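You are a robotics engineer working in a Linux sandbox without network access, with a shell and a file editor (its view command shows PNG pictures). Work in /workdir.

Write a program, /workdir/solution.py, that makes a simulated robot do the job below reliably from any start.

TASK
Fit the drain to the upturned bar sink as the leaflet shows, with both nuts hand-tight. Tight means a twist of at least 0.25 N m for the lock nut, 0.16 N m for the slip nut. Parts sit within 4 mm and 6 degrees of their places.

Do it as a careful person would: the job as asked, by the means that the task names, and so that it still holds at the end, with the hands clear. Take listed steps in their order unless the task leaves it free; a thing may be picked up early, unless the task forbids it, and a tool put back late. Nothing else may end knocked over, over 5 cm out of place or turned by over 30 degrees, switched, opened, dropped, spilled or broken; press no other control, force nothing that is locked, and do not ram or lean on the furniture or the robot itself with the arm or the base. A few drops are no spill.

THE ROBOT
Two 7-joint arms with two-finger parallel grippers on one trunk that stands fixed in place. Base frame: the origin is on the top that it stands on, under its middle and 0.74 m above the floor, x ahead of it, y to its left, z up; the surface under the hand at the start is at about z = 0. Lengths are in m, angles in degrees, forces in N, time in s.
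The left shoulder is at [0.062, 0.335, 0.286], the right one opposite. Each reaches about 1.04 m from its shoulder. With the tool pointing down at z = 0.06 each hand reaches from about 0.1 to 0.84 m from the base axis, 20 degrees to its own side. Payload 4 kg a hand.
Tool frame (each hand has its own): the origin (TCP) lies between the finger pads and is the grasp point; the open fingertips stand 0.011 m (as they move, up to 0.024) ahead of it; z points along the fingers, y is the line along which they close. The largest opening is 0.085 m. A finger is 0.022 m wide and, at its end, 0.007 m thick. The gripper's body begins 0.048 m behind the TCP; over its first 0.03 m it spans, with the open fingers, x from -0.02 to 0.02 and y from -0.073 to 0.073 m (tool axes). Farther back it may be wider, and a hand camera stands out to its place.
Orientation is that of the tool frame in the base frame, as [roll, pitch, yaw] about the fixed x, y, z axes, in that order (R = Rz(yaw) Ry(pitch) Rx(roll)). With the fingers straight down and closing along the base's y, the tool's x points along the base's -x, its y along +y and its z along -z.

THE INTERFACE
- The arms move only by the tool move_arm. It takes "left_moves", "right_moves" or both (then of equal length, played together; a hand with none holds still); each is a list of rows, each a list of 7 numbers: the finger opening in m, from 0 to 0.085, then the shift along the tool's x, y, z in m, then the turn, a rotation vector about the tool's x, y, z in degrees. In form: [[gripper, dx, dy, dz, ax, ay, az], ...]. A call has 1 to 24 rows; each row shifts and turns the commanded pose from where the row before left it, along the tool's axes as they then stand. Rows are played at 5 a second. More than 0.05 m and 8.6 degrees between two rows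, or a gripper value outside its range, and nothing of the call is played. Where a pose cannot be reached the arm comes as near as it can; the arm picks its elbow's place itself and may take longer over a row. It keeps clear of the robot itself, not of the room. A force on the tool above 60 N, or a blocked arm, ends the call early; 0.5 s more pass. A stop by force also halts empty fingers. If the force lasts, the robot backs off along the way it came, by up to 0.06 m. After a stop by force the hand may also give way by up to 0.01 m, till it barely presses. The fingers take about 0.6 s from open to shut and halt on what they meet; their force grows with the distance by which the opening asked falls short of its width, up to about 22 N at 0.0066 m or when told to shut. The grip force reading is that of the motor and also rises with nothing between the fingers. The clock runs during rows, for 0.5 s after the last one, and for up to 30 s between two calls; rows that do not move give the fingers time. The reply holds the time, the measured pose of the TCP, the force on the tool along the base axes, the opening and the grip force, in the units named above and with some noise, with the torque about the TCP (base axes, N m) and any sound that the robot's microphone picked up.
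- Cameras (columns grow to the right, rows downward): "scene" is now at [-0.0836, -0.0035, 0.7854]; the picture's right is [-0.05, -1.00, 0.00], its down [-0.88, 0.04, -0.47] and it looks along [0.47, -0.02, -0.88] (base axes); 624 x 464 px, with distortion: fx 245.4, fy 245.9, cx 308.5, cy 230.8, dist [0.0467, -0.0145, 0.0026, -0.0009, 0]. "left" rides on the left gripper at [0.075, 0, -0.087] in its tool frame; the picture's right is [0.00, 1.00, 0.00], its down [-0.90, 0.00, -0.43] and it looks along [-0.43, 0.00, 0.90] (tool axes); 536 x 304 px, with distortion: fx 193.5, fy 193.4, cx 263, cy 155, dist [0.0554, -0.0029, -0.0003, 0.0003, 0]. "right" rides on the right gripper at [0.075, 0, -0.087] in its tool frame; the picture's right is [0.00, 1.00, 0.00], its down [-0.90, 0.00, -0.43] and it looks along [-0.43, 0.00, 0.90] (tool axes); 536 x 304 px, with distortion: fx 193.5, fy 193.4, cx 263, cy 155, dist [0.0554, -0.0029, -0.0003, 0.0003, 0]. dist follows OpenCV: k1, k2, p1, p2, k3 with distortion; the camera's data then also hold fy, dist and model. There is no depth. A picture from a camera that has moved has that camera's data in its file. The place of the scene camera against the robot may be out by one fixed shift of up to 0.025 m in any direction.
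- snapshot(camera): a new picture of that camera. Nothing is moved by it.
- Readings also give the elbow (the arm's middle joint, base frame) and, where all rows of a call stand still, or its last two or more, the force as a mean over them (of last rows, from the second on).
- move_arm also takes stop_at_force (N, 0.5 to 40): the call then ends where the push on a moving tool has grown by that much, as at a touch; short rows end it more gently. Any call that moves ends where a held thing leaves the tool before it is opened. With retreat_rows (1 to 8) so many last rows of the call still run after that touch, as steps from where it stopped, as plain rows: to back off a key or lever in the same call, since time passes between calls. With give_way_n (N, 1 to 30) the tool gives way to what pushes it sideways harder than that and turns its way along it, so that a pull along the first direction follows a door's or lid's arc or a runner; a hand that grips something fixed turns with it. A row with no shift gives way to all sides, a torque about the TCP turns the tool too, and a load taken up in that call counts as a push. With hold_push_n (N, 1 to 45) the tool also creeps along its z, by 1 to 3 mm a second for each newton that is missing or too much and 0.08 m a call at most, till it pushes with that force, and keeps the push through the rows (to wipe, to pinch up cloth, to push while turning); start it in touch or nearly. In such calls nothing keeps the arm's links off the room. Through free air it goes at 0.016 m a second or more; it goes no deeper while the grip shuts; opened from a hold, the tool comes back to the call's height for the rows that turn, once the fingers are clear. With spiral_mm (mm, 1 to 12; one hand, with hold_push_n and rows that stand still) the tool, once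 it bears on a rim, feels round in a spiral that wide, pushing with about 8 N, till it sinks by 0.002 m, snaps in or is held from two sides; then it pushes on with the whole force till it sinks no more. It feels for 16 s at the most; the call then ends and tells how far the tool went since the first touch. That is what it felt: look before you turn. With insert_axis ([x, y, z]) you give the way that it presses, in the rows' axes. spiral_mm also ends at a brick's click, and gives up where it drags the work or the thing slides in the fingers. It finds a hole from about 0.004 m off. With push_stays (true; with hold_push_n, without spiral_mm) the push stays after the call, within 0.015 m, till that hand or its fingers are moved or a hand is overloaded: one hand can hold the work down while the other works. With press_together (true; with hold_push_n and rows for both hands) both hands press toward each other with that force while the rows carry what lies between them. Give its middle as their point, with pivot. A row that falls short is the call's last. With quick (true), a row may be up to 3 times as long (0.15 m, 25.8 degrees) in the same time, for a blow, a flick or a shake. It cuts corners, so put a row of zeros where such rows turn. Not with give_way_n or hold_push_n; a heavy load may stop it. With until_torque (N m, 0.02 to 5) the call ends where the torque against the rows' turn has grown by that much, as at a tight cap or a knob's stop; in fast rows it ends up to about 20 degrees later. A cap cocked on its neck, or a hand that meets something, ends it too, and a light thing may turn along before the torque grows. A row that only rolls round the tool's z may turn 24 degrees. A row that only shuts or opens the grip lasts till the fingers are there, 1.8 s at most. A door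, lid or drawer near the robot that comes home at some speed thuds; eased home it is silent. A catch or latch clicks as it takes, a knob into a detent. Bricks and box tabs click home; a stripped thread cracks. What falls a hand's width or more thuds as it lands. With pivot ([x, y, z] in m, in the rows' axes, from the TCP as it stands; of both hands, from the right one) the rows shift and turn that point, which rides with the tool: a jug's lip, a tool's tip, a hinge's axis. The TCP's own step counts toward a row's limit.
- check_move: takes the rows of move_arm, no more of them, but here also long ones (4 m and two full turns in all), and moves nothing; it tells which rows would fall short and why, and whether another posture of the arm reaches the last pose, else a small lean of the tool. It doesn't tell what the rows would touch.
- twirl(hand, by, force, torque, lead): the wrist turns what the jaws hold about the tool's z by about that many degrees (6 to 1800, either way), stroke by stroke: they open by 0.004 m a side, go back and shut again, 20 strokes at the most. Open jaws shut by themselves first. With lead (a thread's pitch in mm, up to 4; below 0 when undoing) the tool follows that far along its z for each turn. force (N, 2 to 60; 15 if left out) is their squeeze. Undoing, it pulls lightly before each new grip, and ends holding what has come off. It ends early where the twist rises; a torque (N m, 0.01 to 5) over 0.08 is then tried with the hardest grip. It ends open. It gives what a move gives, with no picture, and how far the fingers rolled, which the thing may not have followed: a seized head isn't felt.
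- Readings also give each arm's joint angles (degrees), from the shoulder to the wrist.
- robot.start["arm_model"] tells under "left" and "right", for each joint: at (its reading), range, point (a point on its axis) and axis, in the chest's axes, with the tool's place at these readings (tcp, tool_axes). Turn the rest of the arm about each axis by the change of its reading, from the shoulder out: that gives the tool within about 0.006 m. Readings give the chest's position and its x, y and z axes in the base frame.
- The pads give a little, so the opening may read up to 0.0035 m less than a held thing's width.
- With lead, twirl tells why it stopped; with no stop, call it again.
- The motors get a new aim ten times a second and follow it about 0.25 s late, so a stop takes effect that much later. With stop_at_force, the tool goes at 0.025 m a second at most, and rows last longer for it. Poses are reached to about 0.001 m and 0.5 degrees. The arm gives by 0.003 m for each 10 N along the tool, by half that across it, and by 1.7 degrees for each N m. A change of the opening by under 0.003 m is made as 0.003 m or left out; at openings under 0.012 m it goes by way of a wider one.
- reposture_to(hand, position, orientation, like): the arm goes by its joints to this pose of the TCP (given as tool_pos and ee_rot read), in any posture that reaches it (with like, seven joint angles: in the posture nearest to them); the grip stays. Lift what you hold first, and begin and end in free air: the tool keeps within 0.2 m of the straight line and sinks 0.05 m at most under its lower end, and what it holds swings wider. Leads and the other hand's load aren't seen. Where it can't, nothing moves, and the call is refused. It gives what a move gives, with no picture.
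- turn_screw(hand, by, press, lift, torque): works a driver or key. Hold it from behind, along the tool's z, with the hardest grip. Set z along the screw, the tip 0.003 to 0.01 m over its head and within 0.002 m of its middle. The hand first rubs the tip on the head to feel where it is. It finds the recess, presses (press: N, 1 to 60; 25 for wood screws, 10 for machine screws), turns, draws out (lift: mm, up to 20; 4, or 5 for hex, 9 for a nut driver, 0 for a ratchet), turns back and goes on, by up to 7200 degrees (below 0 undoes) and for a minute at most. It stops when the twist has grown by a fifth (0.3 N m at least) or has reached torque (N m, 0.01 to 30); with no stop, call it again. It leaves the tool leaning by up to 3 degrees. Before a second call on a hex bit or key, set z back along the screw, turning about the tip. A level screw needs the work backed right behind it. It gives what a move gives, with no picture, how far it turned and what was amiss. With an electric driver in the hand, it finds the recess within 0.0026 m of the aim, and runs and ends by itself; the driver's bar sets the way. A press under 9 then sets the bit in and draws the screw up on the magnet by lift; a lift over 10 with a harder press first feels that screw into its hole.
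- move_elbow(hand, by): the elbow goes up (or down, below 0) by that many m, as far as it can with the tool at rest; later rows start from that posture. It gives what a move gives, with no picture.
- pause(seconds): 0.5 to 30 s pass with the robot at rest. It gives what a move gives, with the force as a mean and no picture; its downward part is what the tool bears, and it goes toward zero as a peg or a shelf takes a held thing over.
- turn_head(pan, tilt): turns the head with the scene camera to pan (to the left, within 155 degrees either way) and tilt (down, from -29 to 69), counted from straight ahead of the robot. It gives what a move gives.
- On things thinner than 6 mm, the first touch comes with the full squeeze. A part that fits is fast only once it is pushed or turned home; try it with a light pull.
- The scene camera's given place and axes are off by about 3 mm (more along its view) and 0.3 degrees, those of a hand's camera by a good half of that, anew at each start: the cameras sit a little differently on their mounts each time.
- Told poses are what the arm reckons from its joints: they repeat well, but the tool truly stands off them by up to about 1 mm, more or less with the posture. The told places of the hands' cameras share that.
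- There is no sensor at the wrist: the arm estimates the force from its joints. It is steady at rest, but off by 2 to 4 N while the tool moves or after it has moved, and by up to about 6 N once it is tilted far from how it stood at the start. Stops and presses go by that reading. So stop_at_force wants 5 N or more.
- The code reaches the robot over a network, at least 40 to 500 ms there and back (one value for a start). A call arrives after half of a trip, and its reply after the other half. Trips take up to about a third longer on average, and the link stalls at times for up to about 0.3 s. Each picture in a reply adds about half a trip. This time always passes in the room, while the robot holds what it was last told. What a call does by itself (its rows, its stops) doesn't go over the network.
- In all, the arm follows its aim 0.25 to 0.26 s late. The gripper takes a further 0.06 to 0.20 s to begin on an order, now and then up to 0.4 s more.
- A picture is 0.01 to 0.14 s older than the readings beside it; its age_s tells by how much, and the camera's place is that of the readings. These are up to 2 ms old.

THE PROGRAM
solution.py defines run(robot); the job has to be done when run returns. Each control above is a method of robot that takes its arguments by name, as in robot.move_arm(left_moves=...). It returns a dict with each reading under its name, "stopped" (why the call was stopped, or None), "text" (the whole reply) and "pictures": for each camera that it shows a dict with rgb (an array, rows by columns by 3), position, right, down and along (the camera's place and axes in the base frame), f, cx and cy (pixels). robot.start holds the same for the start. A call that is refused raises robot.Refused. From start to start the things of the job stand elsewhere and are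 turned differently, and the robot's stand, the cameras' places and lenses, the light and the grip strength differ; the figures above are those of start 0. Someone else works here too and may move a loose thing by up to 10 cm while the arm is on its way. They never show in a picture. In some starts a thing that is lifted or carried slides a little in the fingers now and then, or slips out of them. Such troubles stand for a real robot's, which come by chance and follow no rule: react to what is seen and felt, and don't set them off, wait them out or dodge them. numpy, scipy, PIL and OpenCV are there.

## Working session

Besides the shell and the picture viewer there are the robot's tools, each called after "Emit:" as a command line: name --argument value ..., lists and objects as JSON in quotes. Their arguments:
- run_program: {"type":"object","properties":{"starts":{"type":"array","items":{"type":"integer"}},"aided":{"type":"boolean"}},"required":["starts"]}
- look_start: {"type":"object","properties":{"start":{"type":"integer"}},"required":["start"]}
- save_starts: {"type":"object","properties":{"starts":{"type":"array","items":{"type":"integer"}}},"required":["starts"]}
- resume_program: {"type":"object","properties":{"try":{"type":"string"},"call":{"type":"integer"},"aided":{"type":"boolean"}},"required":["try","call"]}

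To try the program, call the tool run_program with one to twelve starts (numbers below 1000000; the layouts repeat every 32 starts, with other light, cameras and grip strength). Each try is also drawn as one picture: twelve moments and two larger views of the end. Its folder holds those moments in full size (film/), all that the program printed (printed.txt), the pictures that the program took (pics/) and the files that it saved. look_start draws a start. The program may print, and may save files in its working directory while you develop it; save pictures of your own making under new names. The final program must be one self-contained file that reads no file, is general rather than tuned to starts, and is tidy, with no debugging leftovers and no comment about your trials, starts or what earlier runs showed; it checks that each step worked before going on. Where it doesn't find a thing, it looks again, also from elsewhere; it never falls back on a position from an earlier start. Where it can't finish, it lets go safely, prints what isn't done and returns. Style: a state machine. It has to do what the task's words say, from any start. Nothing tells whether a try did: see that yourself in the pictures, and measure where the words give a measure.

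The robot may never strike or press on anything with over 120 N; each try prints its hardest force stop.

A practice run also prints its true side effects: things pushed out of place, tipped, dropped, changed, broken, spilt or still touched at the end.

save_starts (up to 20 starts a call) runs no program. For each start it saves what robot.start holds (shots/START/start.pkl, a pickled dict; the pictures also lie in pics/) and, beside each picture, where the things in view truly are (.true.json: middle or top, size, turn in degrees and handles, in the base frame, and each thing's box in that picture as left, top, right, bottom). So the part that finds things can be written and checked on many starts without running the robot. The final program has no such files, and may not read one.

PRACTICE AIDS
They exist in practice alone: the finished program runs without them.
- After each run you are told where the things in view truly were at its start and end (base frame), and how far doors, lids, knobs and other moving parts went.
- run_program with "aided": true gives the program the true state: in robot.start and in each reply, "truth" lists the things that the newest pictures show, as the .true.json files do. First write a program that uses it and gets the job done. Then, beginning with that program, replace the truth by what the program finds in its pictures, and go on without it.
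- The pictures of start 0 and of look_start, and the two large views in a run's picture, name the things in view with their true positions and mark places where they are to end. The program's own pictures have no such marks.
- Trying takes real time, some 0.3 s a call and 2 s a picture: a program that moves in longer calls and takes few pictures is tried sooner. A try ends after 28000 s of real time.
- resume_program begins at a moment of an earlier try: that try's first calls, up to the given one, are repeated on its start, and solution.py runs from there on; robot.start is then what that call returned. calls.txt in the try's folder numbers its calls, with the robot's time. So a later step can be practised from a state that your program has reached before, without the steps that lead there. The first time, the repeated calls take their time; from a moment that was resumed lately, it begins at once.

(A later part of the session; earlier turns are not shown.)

```bash
cd /workdir && cat src/g_job.py | sed -n 420,690p
```

```text
        """Put the held part on a clear spot of the table, as nearly upright as the hand can."""
        arm, part, poses, costs = self.arm, self.arm.load, [], []
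        leans = {np.clip(arm.slant, -most, most) for most in (75, 65, 57, 50, 40, 20)}
        for spot, lean, yaw, gap in itertools.product(
                self.room.clearings(arm.aim.p)[:24:3], leans, range(0, 360, 30), (0.002, 0.012)):
            R = attitude(yaw, lean)
            poses.append(Pose(lying(part, spot, R @ arm.held.axis).p + gap * UP - R @ arm.held.p, R))
            costs.append(abs(arm.slant - lean) / 2 + 100 * gap + 3 * length(spot - arm.aim.p))
        goals = self.choose(poses, lambda arm: np.array(costs), [arm], SNUG)
        above = arm.travel([goal.moved(0.04 * UP) for goal in goals],
                           lambda goal: [backed(goal.moved(-0.04 * UP), by) for by in (0, STANDOFF)])
        arm.feel_toward(above.moved(-0.041 * UP), force=6)
        self.room.loose[part] = arm.pose.carrying(arm.held)
        self.room.last_seen[part] = self.room.loose[part].p
        arm.release(arm.opening + 0.024)
        arm.go([backed(arm.aim, STANDOFF)], step=0.015)

    def over_outlet(self, yaw, z):
        """The tool pose that holds the part upright on the outlet's axis, its foot at z."""
        R = attitude(yaw, self.arm.slant)
        return Pose(self.room.on_outlet(z).p - R @ self.arm.held.p, R)

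    def release_height(self, yaw):
        """How far down the held part can be taken before the hand would meet the drain."""
        part, level = self.part, self.over_outlet(yaw, 0.0)
        if part in RINGS:
            return 0.159 - level.outward(gripper_blocks(part.width)[0])[:, 2].min()
        if sidelong(part, self.arm.slant):
            return part.seat
        palm = level.outward([[-0.02, 0, PALM], [0.02, 0, PALM]])[:, 2].min()
        return max(part.seat, self.room.stack_top() + 0.005 - palm)

    def blindness(self):
        """For each of YAWS, a cost if the hand's camera would see little of the sink's pads.

        A low camera in line with them has the part in the way, a high one across them the fingers."""
        slant, pads = self.arm.slant, bearing(self.room.sink.R[:, 0])
        worst = np.cos(np.radians(np.array(YAWS) - pads + 90 * (slant > 0)))
        return excess(np.abs(worst) - 0.7, 0.08) * (not -10 < slant < 25)

    def line_up(self, yaw, z):
        """Bring the held part over the outlet, as the hand's camera shows them both."""
        arm = self.arm
        for _ in range(4):
            picture = arm.picture()
            arm.held = fit_held(picture, self.part, arm.held)
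            self.find_sink(picture, [(self.part, arm.pose.carrying(arm.held))])
            goal = self.over_outlet(yaw, z)
            if length((goal.p - arm.pose.p)[:2]) < 0.008 and arm.pose.apart(goal)[1] < 3:
                return
            arm.settle(goal)

    def place(self):
        """Lower the held part onto the outlet and let it go."""
        arm, part = self.arm, self.part
        hover = self.room.stack_top() + 0.025
        poses = [self.over_outlet(yaw, hover) for yaw in YAWS]
        goals = self.choose(poses, lambda arm: self.blindness() + self.wariness(poses), [arm], SNUG)
        yaw = arm.travel(goals, lambda goal: [self.over_outlet(goal.yaw, self.release_height(goal.yaw))]).yaw
        self.attempts.append((part, arm.aim))
        for shift in [np.zeros(3), *circle(0.0012, 0, 4), *circle(0.0022, 0, 6)]:
            self.line_up(yaw, hover)
            lowest = self.release_height(yaw)
            arm.settle(self.over_outlet(yaw, hover - 0.016).moved(shift))
            press = 0.004 * (lowest == part.seat)
            arm.feel_toward(self.over_outlet(yaw, lowest - press).moved(shift), force=7, step=0.003)
            if arm.pose.outward(arm.held.p)[2] < lowest + 0.004:
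                self.room.last_seen[part] = self.room.on_outlet(part.seat).p
                arm.release(0.017 if part in RINGS else arm.opening + 0.014)
                self.lift_clear(part.seat + part.height)
                return self.check
            arm.go([self.over_outlet(yaw, hover - 0.01)], step=0.01)
        print(f"The {part.name} does not go on as it is held.")
        return self.set_aside

    def lift_clear(self, top=0.0):
        tips = self.arm.aim.outward(np.vstack(gripper_blocks(self.arm.jaws)[:2]))[:, 2].min()
        self.arm.rise(max(self.room.stack_top(), top) + 0.025 - tips)

    def check(self):
        """See whether the present part sits in its place, and whether the one before still does."""
        part, room = self.part, self.room
        room.loose.pop(part, None)
        room.fitted[part] = part.seat       # so that the hand keeps clear of it
        try:
            picture = self.look(room.on_outlet(part.seat).p, 0.22, (-22, -12))
        finally:
            del room.fitted[part]
        locate_sink(room, picture)
        pose = fit_seated(room, picture, part)
        if pose:
            self.note_found(picture, pose)
        pose = pose or self.spot(picture, room.sink.p, 0.15)
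        if pose and seated(room, part, pose):
            del room.loose[part]
            room.fitted[part] = part.seat
            return self.next_step()
        print(f"The {part.name} is not in its place.")
        if part in PERCHED and not (pose and room.on_drain(part, pose)):
            below = PARTS[PARTS.index(part) - 1]
            there = fit_seated(room, picture, below)
            if there is None or not seated(room, below, there):
                del room.fitted[below]
                room.last_seen[below] = room.on_outlet(below.seat).p
                return self.check
        return self.fetch if pose else self.find

    def next_step(self):
        if self.part not in self.room.fitted:
            return self.find
        return self.tighten_lock_nut if self.part is LOCK_NUT else self.tighten_slip_nut

    def fetch(self):
        """Choose how to deal with the present part where it was found."""
        part, pose = self.part, self.room.loose[self.part]
        round_outlet = length((pose.p - self.room.sink.p)[:2]) < 0.021 and pose.p[2] < OUTLET_TOP
        return self.press_ring if part in RINGS and round_outlet else self.pick

    def press_ring(self):
        """Press the high side of a cocked ring down the outlet's cone, with the fingers shut."""
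        part, room = self.part, self.room
        ring = room.loose.pop(part)
        spoke = bearing(-ring.axis)
        high = ring.p + tipped_to(ring.axis) @ ((WALL + 0.007) * heading(spoke))
        low = room.on_outlet(part.seat - 0.002).p + (WALL + 0.007) * heading(spoke)

        def path(yaw):
            return [Pose(point + fingertip(0) * UP, attitude(yaw))
                    for point in (np.array([*high[:2], OUTLET_TOP + 0.02]), high + 0.012 * UP, low)]

        goals = self.choose([path(spoke + side)[0] for side in (0, 180)], margin=SNUG, opening=0.002)
        yaw = self.arm.travel(goals, lambda goal: path(goal.yaw), opening=0.002).yaw
        for pose in path(yaw)[1:]:
            if self.arm.feel_toward(pose, force=12):
                break
        self.lift_clear()
        return self.check

    def run_down(self, rolled):
        """Note that the present nut was turned. Tells whether it may be right down by now."""
        nut, fitted = self.part, self.room.fitted
        fitted[nut] = max(fitted[nut] - PITCH * rolled / 360, TIGHT_SEAT[nut])
        return fitted[nut] < TIGHT_SEAT[nut] + 0.002

    def tighten_lock_nut(self):
        """Run the lock nut down from above, a turn at a time, till it is tight."""
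        room, tight = self.room, TIGHT_SEAT[LOCK_NUT]

        def grip_at(yaw, lift=0.0):
            z = max(room.fitted[LOCK_NUT] + 0.0028, tight + 0.0042)
            return jaw_pose(room.on_outlet(z + lift), yaw, 0, LOCK_NUT.width, 0)

        goals = self.choose([grip_at(yaw, 0.04) for yaw in YAWS], margin=SNUG, opening=0.075,
                            extra=lambda arm: [abs(wrap(yaw - bearing(room.sink.p - arm.shoulder))) / 40
                                               for yaw in YAWS])
        arm = self.arm
        yaw = arm.travel(goals, lambda goal: [grip_at(goal.yaw)], opening=0.075).yaw
        for _ in range(8):
            self.find_sink(arm.picture())
            arm.settle(grip_at(yaw, min(max(arm.pose.p[2] - grip_at(yaw).p[2], 0), 0.02)))
            if arm.feel_toward(grip_at(yaw), force=10):
                raise Setback("the fingers met something on the way to the lock nut")
            rolled, stopped = arm.twirl(360, LOCK_TORQUE)
            if self.run_down(rolled) and stopped:
                self.lift_clear()
                self.tight.add(LOCK_NUT)
                return self.find
        del room.fitted[LOCK_NUT]
        raise Setback("the lock nut does not come tight")

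    def stroke_arc(self, first, lean, swing=LONG_STROKE[0]):
        base = self.room.on_outlet(max(self.room.fitted[SLIP_NUT] - 0.002, TIGHT_SEAT[SLIP_NUT]))
        return [jaw_pose(base, yaw, lean, SLIP_NUT.width, 0.0025)
                for yaw in first - np.arange(0, swing + 1, 7.5)]

    def tighten_slip_nut(self):
        """Turn the slip nut by strokes from the side, as the tailpiece stands in the way above."""
        arcs = [self.stroke_arc(yaw, lean) for yaw in YAWS for lean in (STROKE_LEAN, -STROKE_LEAN)]

        def ways_in(arms=None):
            return self.choose([backed(arc[0], 0.06) for arc in arcs], arms=arms, margin=SNUG,
                               opening=STROKE_OPENING, extra=lambda arm: [
                                   arm.burden(arc, 0.0, STROKE_OPENING, SLIP_NUT, True).max()
                                   for arc in arcs])

        ways_in()
        arm = self.arm
        self.find_sink(self.look(self.room.sink.p, 0.32, (0, -12, -22), [arm]))
        start = arm.travel(ways_in([arm]), lambda goal: self.stroke_arc(goal.yaw, goal.lean),
                           opening=STROKE_OPENING)
        arm.settle(backed(self.stroke_arc(start.yaw, start.lean)[0], 0.05))
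        if arm.feel_toward(self.stroke_arc(start.yaw, start.lean)[0], force=10):
            raise Setback("the fingers met something on the way to the slip nut")
        stops = 0
        for _ in range(40):
            # The torque reading drifts over a long swing, so two short ones have to bear a stop out.
            swing, torque = SHORT_STROKE if stops else LONG_STROKE
            arc = self.stroke_arc(start.yaw, start.lean, swing)
            arm.settle(arc[0])
            rolled, stopped = arm.stroke(arc, SLIP_NUT.width, torque)
            arm.set_jaws(STROKE_OPENING)
            stops = stops + 1 if self.run_down(rolled) and stopped else 0
            if stops == 3:
                arm.go([backed(arm.aim, 0.06)], step=0.015)
                self.tight.add(SLIP_NUT)
                return self.finish
            arm.go([pose for pose in arc[::-1] if wrap(pose.yaw - arm.aim.yaw) > -1] or arc[:1])
        del room.fitted[SLIP_NUT]
        raise Setback("the slip nut does not come tight")

    def free_hand(self):
        """Open the hand a little if it carries nothing, and draw it back from the work."""
        arm = self.arm
        arm.aim = arm.pose
        if not arm.load:
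            arm.set_jaws(max(arm.opening + 0.008, arm.jaws))
        if self.at_drain():
            self.lift_clear()
        elif arm.aim.p[2] < 0.1:
            arm.withdraw()

    def at_drain(self):
        return length((self.arm.aim.p - self.room.sink.p)[:2]) < 0.1

    def recover(self):
        """Free the hand after a setback, and go on from how things stand."""
        part, room = self.part, self.room
        if not room.last_seen:
            return self.survey
        with suppress(Setback):
            self.free_hand()
        if self.arm.load:
            return self.set_aside
        if part in room.fitted and room.fitted[part] < part.seat - 0.001:       # on its thread
            return self.next_step()
        return self.check if self.at_drain() or part in room.fitted else self.find

    def let_go(self):
        """Put down what the hand holds: on a clear spot, or else straight below."""
        arm = self.arm
        with suppress(Setback):
            if arm.load:
                self.put_down()
        if arm.load:
            with suppress(Setback):
                arm.feel_toward(arm.aim.moved(-arm.pose.outward(arm.held.p)[2] * UP), force=6)
            arm.release(arm.opening + 0.014)
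        self.free_hand()

    def finish(self):
        """Take the hands away and say how things stand."""
        if self.room.sink:
            with suppress(Setback):
                self.let_go()
            for arm in (self.arm, self.arm.other, self.arm):
                with suppress(Setback):
                    self.park(arm)
        for part in self.undone:
            print(f"Not done: the {part.name} is not {'tight' if part in self.room.fitted else 'fitted'}.")
        if not self.undone:
            print("The drain is fitted and both nuts are tight.")


def run(robot):
    Job(robot).run()
```

```bash
cd /workdir && cat src/f_eyes.py
```

```text
# ---------------------------------------------------------------------------- finding things

LEVEL = np.eye(3)[:2]
SPOKES = np.arange(0, 360, 10)          # bearings from the middle of a ring
CLOSE_MATCH, FAR_MATCH = 0.6, 0.4       # least match in a hand's picture and in the scene's


def find_pads(room, picture, held=(), play=0.0):
    """The sink's pose in a picture, its height free by about play; None if its pads do not show."""
    others = room.stack() + list(held) if room.sink else []
    for guess in (room.sink, None):
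        if guess is None:
            guess, others = search_sink(picture), list(held)
        shifts = grid(0.036, 0.0015, LEVEL)
        merit = picture.match(pad_outline(guess, picture.camera.p, others), guess, shifts)
        match, pose = fit(picture, lambda pose: pad_outline(pose, picture.camera.p, others),
                          guess.moved(shifts[merit.argmax()]), (0.03, 0.03, play, 0, 0, 10))
        if match > 0.65:
            return pose
    return None


def locate_sink(room, picture, held=()):
    """Update the sink's pose from a picture. Tells whether its pads show there."""
    pose = find_pads(room, picture, held)
    room.sink = pose or room.sink
    return pose is not None


def mount_error(room, pictures):
    """The error of a camera's mount that makes the pads agree in its pictures, or None."""
    def misses(x):
        sink = nudged(room.sink, np.array([x[6], x[7], 0, 0, 0, x[8]]))
        for picture, _ in views:
            picture.remount(x[:6])
        return np.concatenate([edge_misses(picture, sink, edges) for picture, edges in views])

    views = []
    for picture in pictures:
        pose = find_pads(room, picture, play=0.005)
        if pose:
            room.sink = pose.moved((SINK_TOP - pose.p[2]) * UP)
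            outline = pad_outline(pose, picture.camera.p, room.stack(), 0.002)
            views.append((picture, picture.edges(outline, pose, 1.5)))
    if not views:
        return None
    x = solve(misses, np.zeros(9), np.array([0.002, 0.002, 0.003, 0.2, 0.2, 0.2, 0.02, 0.02, 5]))
    room.sink = nudged(room.sink, np.array([x[6], x[7], 0, 0, 0, x[8]]))
    return x[:6]


def supports(room, picture, part, near, reach, fallen, propped):
    """Sets of spots in a picture on which a part might rest."""
    levels = [0.0] + [REST_TOP] * (part in RINGS or propped)
    if fallen and part in room.lifted and picture.hand is not None:
        levels += list(np.arange(SINK_TOP, room.stack_top() + 0.01, 0.02 if propped else 1))
    for z in levels:
        spots = picture.ground(z, 3 if propped else 2)
        if near is not None:
            spots = spots[length((spots - near)[:, :2]) < reach]
        from_outlet = length((spots - room.sink.p)[:, :2])
        if z > SINK_TOP:
            yield spots[from_outlet < 0.03 + part.radius / 2]
        elif z == SINK_TOP:
            yield spots[room.beside_sink(spots) < 0]
        else:
            keep = (room.beside_sink(spots) > 0) & (length(spots[:, :2]) > 0.05)
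            for other, pose in room.loose.items():
                if other in PARTS[:PARTS.index(part)]:
                    keep &= length((spots - pose.p)[:, :2]) > other.radius
            yield spots[keep & (room.inside(spots) > -0.1)]


def postures(part):
    """Sets of axes with which a part might rest, whether it is then propped up, and a handicap."""
    yield [UP], False, 0.0
    if part in (WASHER, TAILPIECE, SLIP_NUT, SHELL):
        yield [-UP], False, 0.03
    if part in ROLLING:
        yield [turn(ROLLING[part] * heading(a)) @ UP for a in range(0, 360, 15)], False, 0.03
    for tilt in (0, 12, 25, 40, 56, 72) if part in RINGS + (SHELL,) else (0, 18, 40, 65, 90):
        axes = [turn(tilt * heading(a)) @ UP for a in range(0, 360 if tilt else 1, 30)]
        yield axes, True, 0.03 if part in RINGS else 0.06


def plausible(room, picture, part, pose, slack):
    """Whether a part could have this pose: it is not within anything, and most of it shows."""
    points, eye = pose.outward(part.cloud), picture.camera.p
    if room.depth_within(points, without=part).max() > slack:
        return False
    shows = picture.sees(points) & ~room.behind_sink(points, eye)
    for other, at in room.screens(part):
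        shows &= cast(other, at.inward(eye), (points - eye) @ at.R)[0] > 1
    if shows.mean() < 0.55:
        return False
    face = shows & (cast(part, pose.inward(eye), (points - eye) @ pose.R)[1] > 0.5)
    colour = picture.at(picture.colour, picture.pixels(points[face])).sum(axis=0) / max(face.sum(), 1)
    if part.tint == "bright" and colour[2] < 0.72 * colour[1]:      # brass, not steel
        return False
    if part is TAILPIECE:       # the dark pads have much the same outline
        return colour[2] > 0.87
    outline = part_outline(part, pose, eye, (), part.radius / 8)
    if part is SHELL and on_side(pose) and pose.axis[2] < 0.2:      # a plain shape, that much else has
        return picture.amid_table(outline, pose)
    return len(outline.points) > 55


def doubtful(pose):
    """Whether a sighting needs a second one: the sink's edges mislead, and so do odd postures."""
    return on_sink(pose) or abs(pose.axis[2]) < 0.97


def must_lie_flat(picture, part, pose):
    """Whether a part is nearly level, with bare table all round and so nothing to prop it up."""
    around = pose.outward(part.height / 2 * UP) * [1, 1, 0] + circle(part.radius + 0.02, 0, 24)
    return part not in RINGS and abs(pose.axis[2]) > 0.85 and picture.shows_table(around)


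def flipped(part, pose):
    return pose.carrying(Pose(part.height * UP, turn([180, 0, 0])))


def slid(picture, pose, point, z):
    """A pose slid along the line of sight through a point of it, till that is at the level z."""
    ray = picture.camera.p - point
    return pose.moved(ray * (z - point[2]) / ray[2])


def grounded(room, picture, part, pose):
    """A low pose, brought to rest on the table or on the sink's rim."""
    points = pose.outward(part.cloud)
    foot = points[points[:, 2] < points[:, 2].min() + 0.001].mean(axis=0)
    return slid(picture, pose, foot, room.ground(foot)) if foot[2] < RIM_TOP + 0.002 else pose


def sharpened(room, picture, part, guess):
    """The pose close to a tilted guess, and on the same level, that matches best."""
    shifts, level = grid(0.0045, 0.0015, LEVEL), guess.outward(part.cloud)[:, 2].min()
    for step in (0.16, 0.08):
        foot, tries = np.array([*guess.outward(part.height / 2 * UP)[:2], level]), []
        for axis in unit(np.vstack([UP, circle(step, 1, 6)])) @ guess.R.T:
            pose = lying(part, foot, axis)
            outline = part_outline(part, pose, picture.camera.p, room.screens(part), part.radius / 6)
            merit = picture.match(outline, pose, shifts, on_sink(pose))
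            tries.append((merit.max(), pose.moved(shifts[merit.argmax()])))
        guess = max(tries, key=rating)[1]
    return guess


def fit_resting(room, picture, part, guess):
    """Fit a part near a guess; unless it is clearly propped up, it rests as in the guess."""
    def fit_near(start, spread=(0.01, 0.01, 0, 0, 0, 8)):
        return fit_part(picture, part, grounded(room, picture, part, start), spread,
                        room.screens(part), either=on_sink(guess))

    match, pose = fit_near(guess)
    if picture.hand is None:
        return match, pose
    if part is WASHER or (part is TAILPIECE and on_side(pose)):      # much alike either way round
        other = fit_near(flipped(part, pose))
        if misfit(picture, part, other[1]) < misfit(picture, part, pose) - 0.1:
            match, pose = other
    for _ in range(0 if must_lie_flat(picture, part, pose) else 3):
        better, loose = fit_near(pose, (0.005, 0.005, 0.005, 8, 8, 8))
        if better < match + (0.02 if 0.05 < abs(pose.axis[2]) < 0.995 else 0.08):
            break
        match, pose = better, loose
    if part in RINGS and abs(pose.axis[2]) > 0.99 and abs(pose.p[2] - REST_TOP) < 0.014:
        on_rest = fit_near(slid(picture, Pose(pose.p, np.eye(3)), pose.p, REST_TOP))
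        if on_rest[0] > match - 0.07:
            match, pose = on_rest
    return match, flipped(part, pose) if part in RINGS + (LOCK_NUT,) and pose.axis[2] < 0 else pose


def sight(room, picture, part, near=None, reach=0.15, thorough=False, shun=()):
    """The pose of a part in a picture, or None."""
    match, pose = best_match(room, picture, part, near, reach, thorough, shun)
    return pose if match > (FAR_MATCH if picture.hand is None else CLOSE_MATCH) else None


def best_match(room, picture, part, near=None, reach=0.15, thorough=False, shun=(), witness=None):
    """What looks most like a part, as match and pose. A thorough search tries odd postures too.

    A doubtful pose must also show in the witness picture."""
    best, sure = (0.0, None), False
    for axes, propped, handicap in itertools.islice(postures(part), None if thorough else 1):
        if propped and sure:
            break
        guesses = []
        for spots in supports(room, picture, part, near, reach, thorough, propped):
            for place in shun:
                spots = spots[length((spots - place)[:, :2]) > 0.035]
            for axis in axes:
                guesses += search_part(picture, part, axis, spots)
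        guesses = (guess for _, guess in sorted(guesses, key=rating, reverse=True)
                   if plausible(room, picture, part, guess, 0.012)
                   and not (propped and must_lie_flat(picture, part, guess)))
        for guess in itertools.islice(guesses, 4):
            if propped or (part is SHELL and on_side(guess)):
                guess = sharpened(room, picture, part, guess)
            match, pose = fit_resting(room, picture, part, guess)
            if match - handicap < best[0] or not plausible(room, picture, part, pose, 0.005):
                continue
            if not (witness and doubtful(pose)) or fit_resting(room, witness, part, pose)[0] > CLOSE_MATCH:
                best = (match - handicap, pose)
        sure = not propped and best[0] > (0.95 if part in RINGS else 0.78)
    return best


def fit_held(picture, part, held):
    """Where a held part now is in the tool frame: as it was, unless it has clearly slid.

    A part between the jaws can only sink and pitch; a ring, pinched by its wall, can do more."""
    hand, ring, starts = picture.hand, part in RINGS, []
    axes, before = attitude(hand.yaw), hand.carrying(held)
    unmoved, _ = fit_part(picture, part, before, (5e-4, 5e-4, 5e-4, 0, 1, 0), (), axes, True)
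    slides = np.array([(x, 0, z) for x in range(-10 * ring, 10 * ring + 1, 2)
                       for z in range(-2, 13)]) @ axes.T / 1000
    for pitch, droop in itertools.product((0, -7, 7, -14, 14, -22, 22), (0, -8, 8) if ring else [0]):
        guess = nudged(before, np.array([0, 0, 0, droop, pitch, 0]), axes, (part.grip + 0.004) * UP)
        outline = part_outline(part, guess, picture.camera.p)
        merit = picture.match(outline, guess, slides, True) - 0.004 * abs(pitch)
        starts.append((merit.max(), guess.moved(slides[merit.argmax()])))
    spread = (0.003, 0.002, 0.003, 5, 5, 0) if ring else (7e-4, 5e-4, 0.002, 0, 3, 0)
    match, pose = fit_part(picture, part, max(starts, key=rating)[1], spread, (), axes, True)
    return pose.seen_from(hand) if match > max(unmoved + (0.06 if ring else 0.15), 0.55) else held


def fit_seated(room, picture, part):
    """The pose of a part at its place on the outlet, square or cocked; None if it is not there."""
    seat, others = room.on_outlet(part.seat), room.stack(without=part)
    square, _ = fit_part(picture, part, seat, (4e-4, 4e-4, 0.001, 0, 0, 0), others, either=True)
    if part in NUTS:        # turning squares a nut up
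        return seat if square > (0.35 if part is LOCK_NUT else 0.55) else None
    guesses = [lying(part, seat.p, axis) for axis in [UP, *unit(circle(0.18, 1, 6))]]
    match, pose = max((fit_part(picture, part, guess, (0.003, 0.003, 0.003, 6, 6, 0), others,
                                either=True) for guess in guesses), key=rating)
    if match > max(square + (0.04 if part in RINGS else 0.12), CLOSE_MATCH) and not seated(room, part, pose):
        return pose
    return seat if square > 0.55 else None


def seated(room, part, pose):
    return (angle_between(pose.axis, UP) < 5 and pose.p[2] < part.seat + 0.003
            and length((pose.p - room.sink.p)[:2]) < 0.0035 and pose.p[2] > part.seat - 0.005)


def footing(picture, ring):
    """For each of SPOKES, a cost for what the fingers would meet if they pinched the ring there.

    Edges beside the wall tell of uneven ground; on the rest, the place is between the ribs."""
    x, y = np.mgrid[-0.08:0.08:0.001, -0.08:0.08:0.001]
    level = ring.p + np.dstack([x, y, 0 * x]) @ tipped_to(ring.axis).T
    uv = picture.pixels(level).astype(np.float32)
    flat = cv2.remap(np.log(picture.tinted("light")), uv[..., 0], uv[..., 1], cv2.INTER_LINEAR)
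    along_x, along_y = np.gradient(cv2.GaussianBlur(flat, (0, 0), 1.0))
    slopes = np.where(picture.sees(level), along_x + 1j * along_y, 0)
    costs = []
    for spoke in SPOKES:
        place = (x + 1j * y) * np.exp(-1j * np.radians(spoke))
        lanes = (np.abs(np.abs(place.real - WALL) - 0.018) < 0.007) & (np.abs(place.imag) < 0.016)
        costs.append(np.mean(np.abs(slopes[lanes]) ** 2) / 0.03 ** 2)
    if abs(ring.p[2] - REST_TOP) < 0.004 and angle_between(ring.axis, UP) < 5:
        ribs = np.degrees(np.angle(np.sum(slopes[np.hypot(x, y) < 0.038] ** 2))) / 2 + 90
        return np.array(costs) / 10 + np.minimum(excess(np.abs(wrap(2 * (SPOKES - ribs))) / 2, 9), 16)
    return np.array(costs)
```

```bash
cd /workdir && cat src/e_arm.py
```

```text
# ---------------------------------------------------------------------------- the arms

UPPER_ARM, FOREARM, WRIST = 0.421, 0.314, 0.3095
# Balls that cover the hand behind its palm, with its camera: x, y, z and radius.
HAND_BALLS = np.array([(0.083, -0.01, -0.10, 0.026), (0.083, 0.01, -0.10, 0.026),
                       (0.06, -0.025, -0.16, 0.03), (0.06, 0.025, -0.16, 0.03),
                       (-0.035, 0, -0.103, 0.028), (0, 0, -0.11, 0.04), (0, 0, -0.16, 0.045),
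                       (0, 0, -0.21, 0.045), (0, 0, -0.26, 0.045), (0, 0, -0.31, 0.05)])
SNUG, ROOMY = 0.003, 0.018      # least gap to other things at a grasp, and on the way
STANDOFF = 0.075                # from the last look at a part to the grasp


def backed(pose, by):
    return pose.moved(-by * pose.axis)


class Setback(Exception):
    """A step did not work; the job has to look how things stand and try again."""


class NoWay(Setback):
    """A hand cannot get to where it is needed. Nothing was moved."""


class Link:
    """The robot's controls and its latest readings."""

    def __init__(self, robot):
        self.robot = robot
        self.readings = robot.start

    def call(self, control, **arguments):
        try:
            reply = getattr(self.robot, control)(**arguments)
        except self.robot.Refused as refusal:
            raise Setback(f"{control} was refused: {refusal}") from refusal
        if "left_tool_pos" in reply:
            self.readings = reply
        return reply


class Arm:
    def __init__(self, link, name):
        self.link, self.name = link, name
        self.sense = 1 if name == "right" else -1       # of the first and the last joint
        start = link.readings
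        self.shoulder = np.add(start["chest position"], start["arm_model"][name]["point"][1])
        self.shoulder[:2] = start["arm_model"][name]["point"][0][:2]
        self.room = self.other = None
        self.aim = self.pose            # the commanded pose, which the rows build on
        self.jaws = WIDEST
        self.mount = np.zeros(6)
        self.calibrated = False
        self.load = self.held = None    # the part in the jaws, and its pose in the tool frame
        self.gripped = 0.0              # the opening at which the jaws closed on it

    def reading(self, name):
        return self.link.readings[f"{self.name}_{name}"]

    @property
    def pose(self):
        axes = Rotation.from_euler("xyz", self.reading("ee_rot"), degrees=True).as_matrix()
        return Pose(np.array(self.reading("tool_pos"), float), axes)

    @property
    def opening(self):
        return self.reading("opening")

    @property
    def joints(self):
        return np.array(self.reading("joint angles"), float)

    @property
    def slant(self):
        """The lean of the tool at which the held part stands upright."""
        return np.degrees(np.arctan2(self.held.axis[0], -self.held.axis[2]))

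    def picture(self):
        data = self.link.call("snapshot", camera=self.name)["pictures"][self.name]
        return Picture(data, self.mount, self.pose, self.opening)

    def links(self):
        """Cylinders that cover this arm as it stands."""
        pose, elbow = self.pose, np.array(self.reading("elbow"))
        wrist = pose.p - WRIST * pose.axis
        return [rod(self.shoulder, elbow, 0.05), rod(elbow, wrist, 0.05),
                rod(wrist, pose.outward([0.03, 0, -0.06]), 0.075)]

    # ---- planning

    def elbows(self, wrists):
        """Where the elbow is for each place of the wrist, when it is kept high."""
        reach = wrists - self.shoulder
        span = length(reach)
        cosine = (UPPER_ARM ** 2 + span ** 2 - FOREARM ** 2) / (2 * UPPER_ARM * span)
        rise = (np.arcsin(reach[..., 2] / span) + np.arccos(np.clip(cosine, -1, 1)))[..., None]
        return self.shoulder + UPPER_ARM * (np.cos(rise) * unit(reach * [1, 1, 0]) + np.sin(rise) * UP)

    def balls(self, poses, opening=None):
        """Middles and radii of balls that cover the hand, its load and the forearm at each pose."""
        corners = gripper_blocks(self.jaws_width() if opening is None else opening)
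        if self.load:
            corners += [self.held.outward(circle(r, z)) for r, z, _ in self.load.profile[1::2]]
        balls = np.vstack([np.pad(np.vstack(corners), ((0, 0), (0, 1))), HAND_BALLS])
        p, R = np.array([pose.p for pose in poses]), np.array([pose.R for pose in poses])
        wrist = p - WRIST * R[:, :, 2]
        elbow = self.elbows(wrist)
        points = np.concatenate([p[:, None] + np.einsum("nij,kj->nki", R, balls[:, :3]),
                                 np.stack([elbow, (elbow + wrist) / 2], axis=1)], axis=1)
        return points, np.append(balls[:, 3], [0.05, 0.05])

    def closes_in(self, poses):
        """Whether a path comes close to the other arm, and closer than at its start."""
        points, radii = self.balls([self.aim] + poses)
        gaps = np.min([cylinder_gap(points, *link) - radii for link in self.other.links()], axis=(0, 2))
        return gaps.min() < min(gaps[0] - 0.005, SNUG)

    def burden(self, poses, margin, opening=None, without=None, alone=False, passing=False):
        """A cost for each tool pose: infinite out of reach or within margin of something.

        The part named by without is no obstacle; with alone, the other arm will make way.
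        With a roomy margin, the hand must also keep out of all that is not known to be free."""
        p, R = np.array([pose.p for pose in poses]), np.array([pose.R for pose in poses])
        wrist = p - WRIST * R[:, :, 2]
        reach, elbow = wrist - self.shoulder, self.elbows(wrist)
        span = length(reach)
        bend = np.degrees(np.arccos(np.clip(np.sum(unit(wrist - elbow) * R[:, :, 2], axis=1), -1, 1)))
        twist = np.abs(wrap(bearing(R[:, :, 1].T) + 90 - bearing(reach.T))) * (not passing)

        points, radii = self.balls(poses, opening)
        other = [(self.other.shoulder, UP, 0.3, 0.05)] if alone else self.other.links()
        gaps = np.min(self.room.gaps(points, without, other) - radii, axis=-1)
        over_table = np.min(points[..., 2] - radii, axis=1) + Room.SINKAGE
        to_edge = np.min(self.room.inside(points) - radii, axis=1)
        to_unknown = self.room.unknown(points, radii)
        doubt = excess(0.04 - to_edge, 0.02) + excess(0.035 - to_unknown, 0.02).sum(axis=0)

        cost = (excess(0.30 - span, 0.025) + excess(span - 0.65, 0.04) + excess(bend - 95, 12)
                + excess(35 - bend, 7) + excess(twist - 80, 35) + excess(0.03 - gaps, 0.012).sum(axis=0)
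                + doubt * (5 if passing else 1))
        fits = ((span > 0.258) & (span < 0.718) & (bend < 113) & (twist < 150)
                & (np.abs(bearing(reach.T)) < 165) & (gaps.min(axis=0) > margin) & (over_table > margin)
                & (to_unknown.min(axis=0) > margin - 0.008))
        return np.where(fits, cost, np.inf)

    def jaws_width(self):
        return self.opening if self.load else self.jaws

    def polar(self, pose):
        """A pose as the wrist's bearing and distance from the shoulder, height, twist and lean."""
        reach = pose.p - WRIST * pose.axis - self.shoulder
        return np.array([bearing(reach), length(reach[:2]), pose.p[2],
                         wrap(pose.yaw - bearing(reach)), pose.lean])

    def from_polar(self, around, out, z, twist, lean):
        R = attitude(around + twist, lean)
        p = self.shoulder + out * heading(around) + WRIST * R[:, 2]
        return Pose(np.array([p[0], p[1], z]), R)

    def sweep(self, first, last, lowest):
        """Poses between two polar poses. Those out of reach sink, but not below lowest."""
        swing = min(7, 3 / max(first[1], last[1]))
        count = 1 + int(np.max(np.abs(last - first) / (swing, 0.03, 0.04, 15, 10)))
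        steps = np.linspace(first, last, count + 1)[1:]
        _, out, z, _, lean = steps.T
        ceiling = (self.shoulder[2] + np.sqrt(np.maximum(0.7 ** 2 - out ** 2, 0))
                   - WRIST * np.cos(np.radians(lean)))
        steps[:, 2] = np.minimum(z, np.maximum(ceiling, lowest))
        return [self.from_polar(*step) for step in steps]

    def routes(self, goal):
        """Ways to the goal, best first: up, round the shoulder, and down."""
        first, last = self.polar(self.aim), self.polar(goal)
        wound = self.sense * self.joints[6]
        first[3] = wound + wrap(first[3] - wound)
        high = max(first[2], last[2], 0.37)
        found = []
        for start, end, out in itertools.product(
                {min(first[2] + rise, high) for rise in (0, 0.05, 0.11, 0.2, 1)},
                {min(last[2] + rise, high) for rise in (0, 0.08, 1)}, (None, 0.19, 0.3, 0.42)):
            if out and min(start, end) < high:
                continue
            stops = [np.array([*first[:2], start, *first[3:]]), np.array([*last[:2], end, *last[3:]])]
            if out:
                stops[1:1] = [np.array([stop[0], out, high, stop[3], 0]) for stop in stops]
            up = self.sweep(first, stops[0], first[2]) if start > first[2] else []
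            across = [pose for a, b in zip(stops, stops[1:])
                      for pose in self.sweep(a, b, min(first[2], last[2]))]
            route = up + across + (self.sweep(stops[-1], last, last[2]) if end > last[2] else [])
            cost = self.crossing_cost(route[:-1], goal)
            if min(pose.p[2] for pose in across) > high - 0.001 and not (out or self.closes_in(route)):
                cost = min(cost, 1000)      # above everything on the table: the last resort
            travel = sum(length(b.p - a.p) for a, b in zip([self.aim] + route, route))
            found.append((cost + 2 * travel, route[:-1] + [goal]))
        return [route for cost, route in sorted(found, key=rating) if np.isfinite(cost)]

    def crossing_cost(self, poses, goal):
        """The cost of passing these poses; straight above the ends a snug gap will do."""
        if not poses:
            return 0.0
        at_ends = [min(length((pose.p - end.p)[:2]) + end.apart(pose)[1] / 200
                       for end in (self.aim, goal)) < 0.02 for pose in poses]
        cost = self.burden(poses, np.where(at_ends, -0.001, ROOMY), passing=True)
        cost = np.where(at_ends & np.isfinite(cost), 0, cost)
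        return cost.max() / 2 + cost.sum() / 5

    # ---- moving

    def rows(self, poses):
        steps = [b.seen_from(a) for a, b in zip([self.aim] + poses, poses)]
        return [[float(v) for v in (self.jaws, *step.p,
                                    *Rotation.from_matrix(step.R).as_rotvec(degrees=True))]
                for step in steps]

    def can_follow(self, poses):
        poses = poses[::-1][::-(-len(poses) // 24)][::-1]
        try:
            reply = self.link.call("check_move", **{f"{self.name}_moves": self.rows(poses)})
        except Setback:
            return False
        return "would fall short" not in reply["text"]

    def follow(self, poses, step=0.035, swing=8.0, **guards):
        """Play a path. Gives why it was stopped, if it was."""
        aims = []
        for a, b in zip([self.aim] + poses, poses):
            count = int(np.max(np.divide(a.apart(b), (step, swing)))) + 1
            aims += [a.toward(b, (k + 1) / count) for k in range(count)]
        for k in range(0, len(aims), 24):
            batch = aims[k:k + 24]
            reply = self.link.call("move_arm", **{f"{self.name}_moves": self.rows(batch)}, **guards)
            far, angle = self.pose.apart(batch[-1])
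            self.aim = self.pose if reply["stopped"] or far > 0.002 or angle > 1.5 else batch[-1]
            self.check_hold(reply)
            if reply["stopped"] or far > 0.012 or angle > 6:
                return reply["stopped"] or "the arm fell short"
        return None

    def go(self, poses, **pace):
        stopped = self.follow(poses, **pace)
        if stopped:
            raise Setback(f"the {self.name} arm was stopped: {stopped}")

    def settle(self, goal):
        """Go straight to a nearby pose and take out what is left of the error."""
        self.go([goal, goal], step=0.015, swing=5)
        far, angle = self.pose.apart(goal)
        if far > 0.0008 or angle > 0.8:
            self.aim = self.pose
            self.go([goal, goal])

    def route_to(self, goal, then=()):
        """A route that the arm can follow, and the poses after it; None if there is none."""
        return next((route for route in self.routes(goal)[:3]
                     if self.can_follow(route + list(then))), None)

    def travel(self, goals, onward=lambda goal: (), opening=None):
        """Go to the first of these poses that can be got to, and be gone on from."""
        self.jaws = opening or self.jaws
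        for goal in goals:
            route = self.route_to(goal, onward(goal))
            if route:
                for k in range(0, len(route), 9):
                    self.go(route[k:k + 9], step=0.03 if self.load else 0.045)
                    self.straighten()
                self.go([goal])
                return goal
        raise NoWay(f"the {self.name} hand has no way to where it is needed")

    def straighten(self):
        """Bring a strayed elbow back up, so that the arm stands as it was planned."""
        wrist = self.aim.outward(-WRIST * UP)
        around, upper = bearing(wrist - self.shoulder), self.elbows(wrist) - self.shoulder
        regular = [self.sense * around, np.degrees(np.arctan2(upper @ heading(around), upper[2])), 0]
        for _ in range(int((abs(self.joints[2]) + 15) // 35)):
            like = self.joints
            like[:3] += min(1, 35 / (abs(like[2]) + 1)) * (regular - like[:3])
            try:
                reply = self.link.call(
                    "reposture_to", hand=self.name, position=self.aim.p.tolist(), like=like.tolist(),
                    orientation=Rotation.from_matrix(self.aim.R).as_euler("xyz", degrees=True).tolist())
            except Setback:
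                return
            if reply["stopped"]:
                self.aim = self.pose
            self.check_hold(reply)

    def feel_toward(self, goal, force=8.0, step=0.005):
        """Go slowly toward a pose. Tells whether something was touched on the way."""
        stopped = self.follow([goal], step=step, stop_at_force=force)
        if stopped and "force" not in stopped:
            raise Setback(f"the {self.name} arm was stopped: {stopped}")
        return bool(stopped)

    def rise(self, by):
        self.go([self.aim.moved(max(by, 0) * UP)], step=0.02)

    def withdraw(self):
        """Leave a low spot: upward, or backward if the robot's own body is above."""
        if self.can_follow([self.aim.moved(z * UP) for z in (0.03, 0.07, 0.12)]):
            self.rise(0.04)
        else:
            self.go([self.aim.moved(0.005 * UP), backed(self.aim, STANDOFF)], step=0.02)

    def set_jaws(self, opening):
        self.jaws = min(opening, WIDEST)
        self.follow([self.aim])

    def grasp(self, part, pose):
        """Shut the jaws on a part that has this pose."""
        self.set_jaws(0.0)
        if not -0.004 < self.opening - span(part, pose) < 0.0025:
            raise Setback(f"the jaws did not close on the {part.name}")
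        held = pose.seen_from(self.pose)
        middle = held.outward(part.height / 2 * UP)
        middle[1] = np.sign(middle[1]) * WALL if pinched(part, pose) else 0.0
        axis = unit(held.axis * [1, 0, 1])
        self.held = Pose(middle - part.height / 2 * axis, frame_along(axis))
        self.load, self.gripped = part, self.opening
        self.room.lifted.add(part)

    def release(self, opening):
        self.load = None
        self.set_jaws(opening)

    def twirl(self, by, torque):
        """Screw a nut on from above. Gives how far the fingers rolled and if the twist rose."""
        before = self.joints[6]
        reply = self.link.call("twirl", hand=self.name, by=by, torque=torque, lead=1000 * PITCH)
        self.aim, self.jaws = self.pose, max(self.opening, 0.072)
        wound = self.sense * (self.joints[6] - before)
        self.go([Pose(self.aim.p, self.aim.R @ turn(share * wound * UP)) for share in (0.3, 0.6, 1)])
        if reply["stopped"] and "twist" not in reply["stopped"]:
            raise Setback(f"the nut could not be turned: {reply['stopped']}")
        return reply["fingers rolled"], bool(reply["stopped"])

    def stroke(self, arc, width, torque):
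        """Shut the jaws and swing along an arc. Gives the angle swung and if the twist rose."""
        self.set_jaws(0.0)
        if abs(self.opening - width) > 0.008:
            raise Setback("the jaws did not close on the nut")
        stopped = self.follow(arc[1:], until_torque=torque)
        if stopped and "torque" not in stopped and "twist" not in stopped:
            raise Setback(f"the nut could not be turned: {stopped}")
        if abs(self.opening - width) > 0.008:
            raise Setback("the jaws slid off the nut")
        return abs(wrap(self.pose.yaw - arc[0].yaw)), bool(stopped)

    def check_hold(self, reply):
        if self.load and ("left the tool" in (reply["stopped"] or "") or self.opening < 0.5 * self.gripped):
            part, self.load = self.load, None
            self.room.last_seen[part] = self.pose.outward(self.held.p)
            raise Setback(f"the {part.name} slipped out of the jaws")
```

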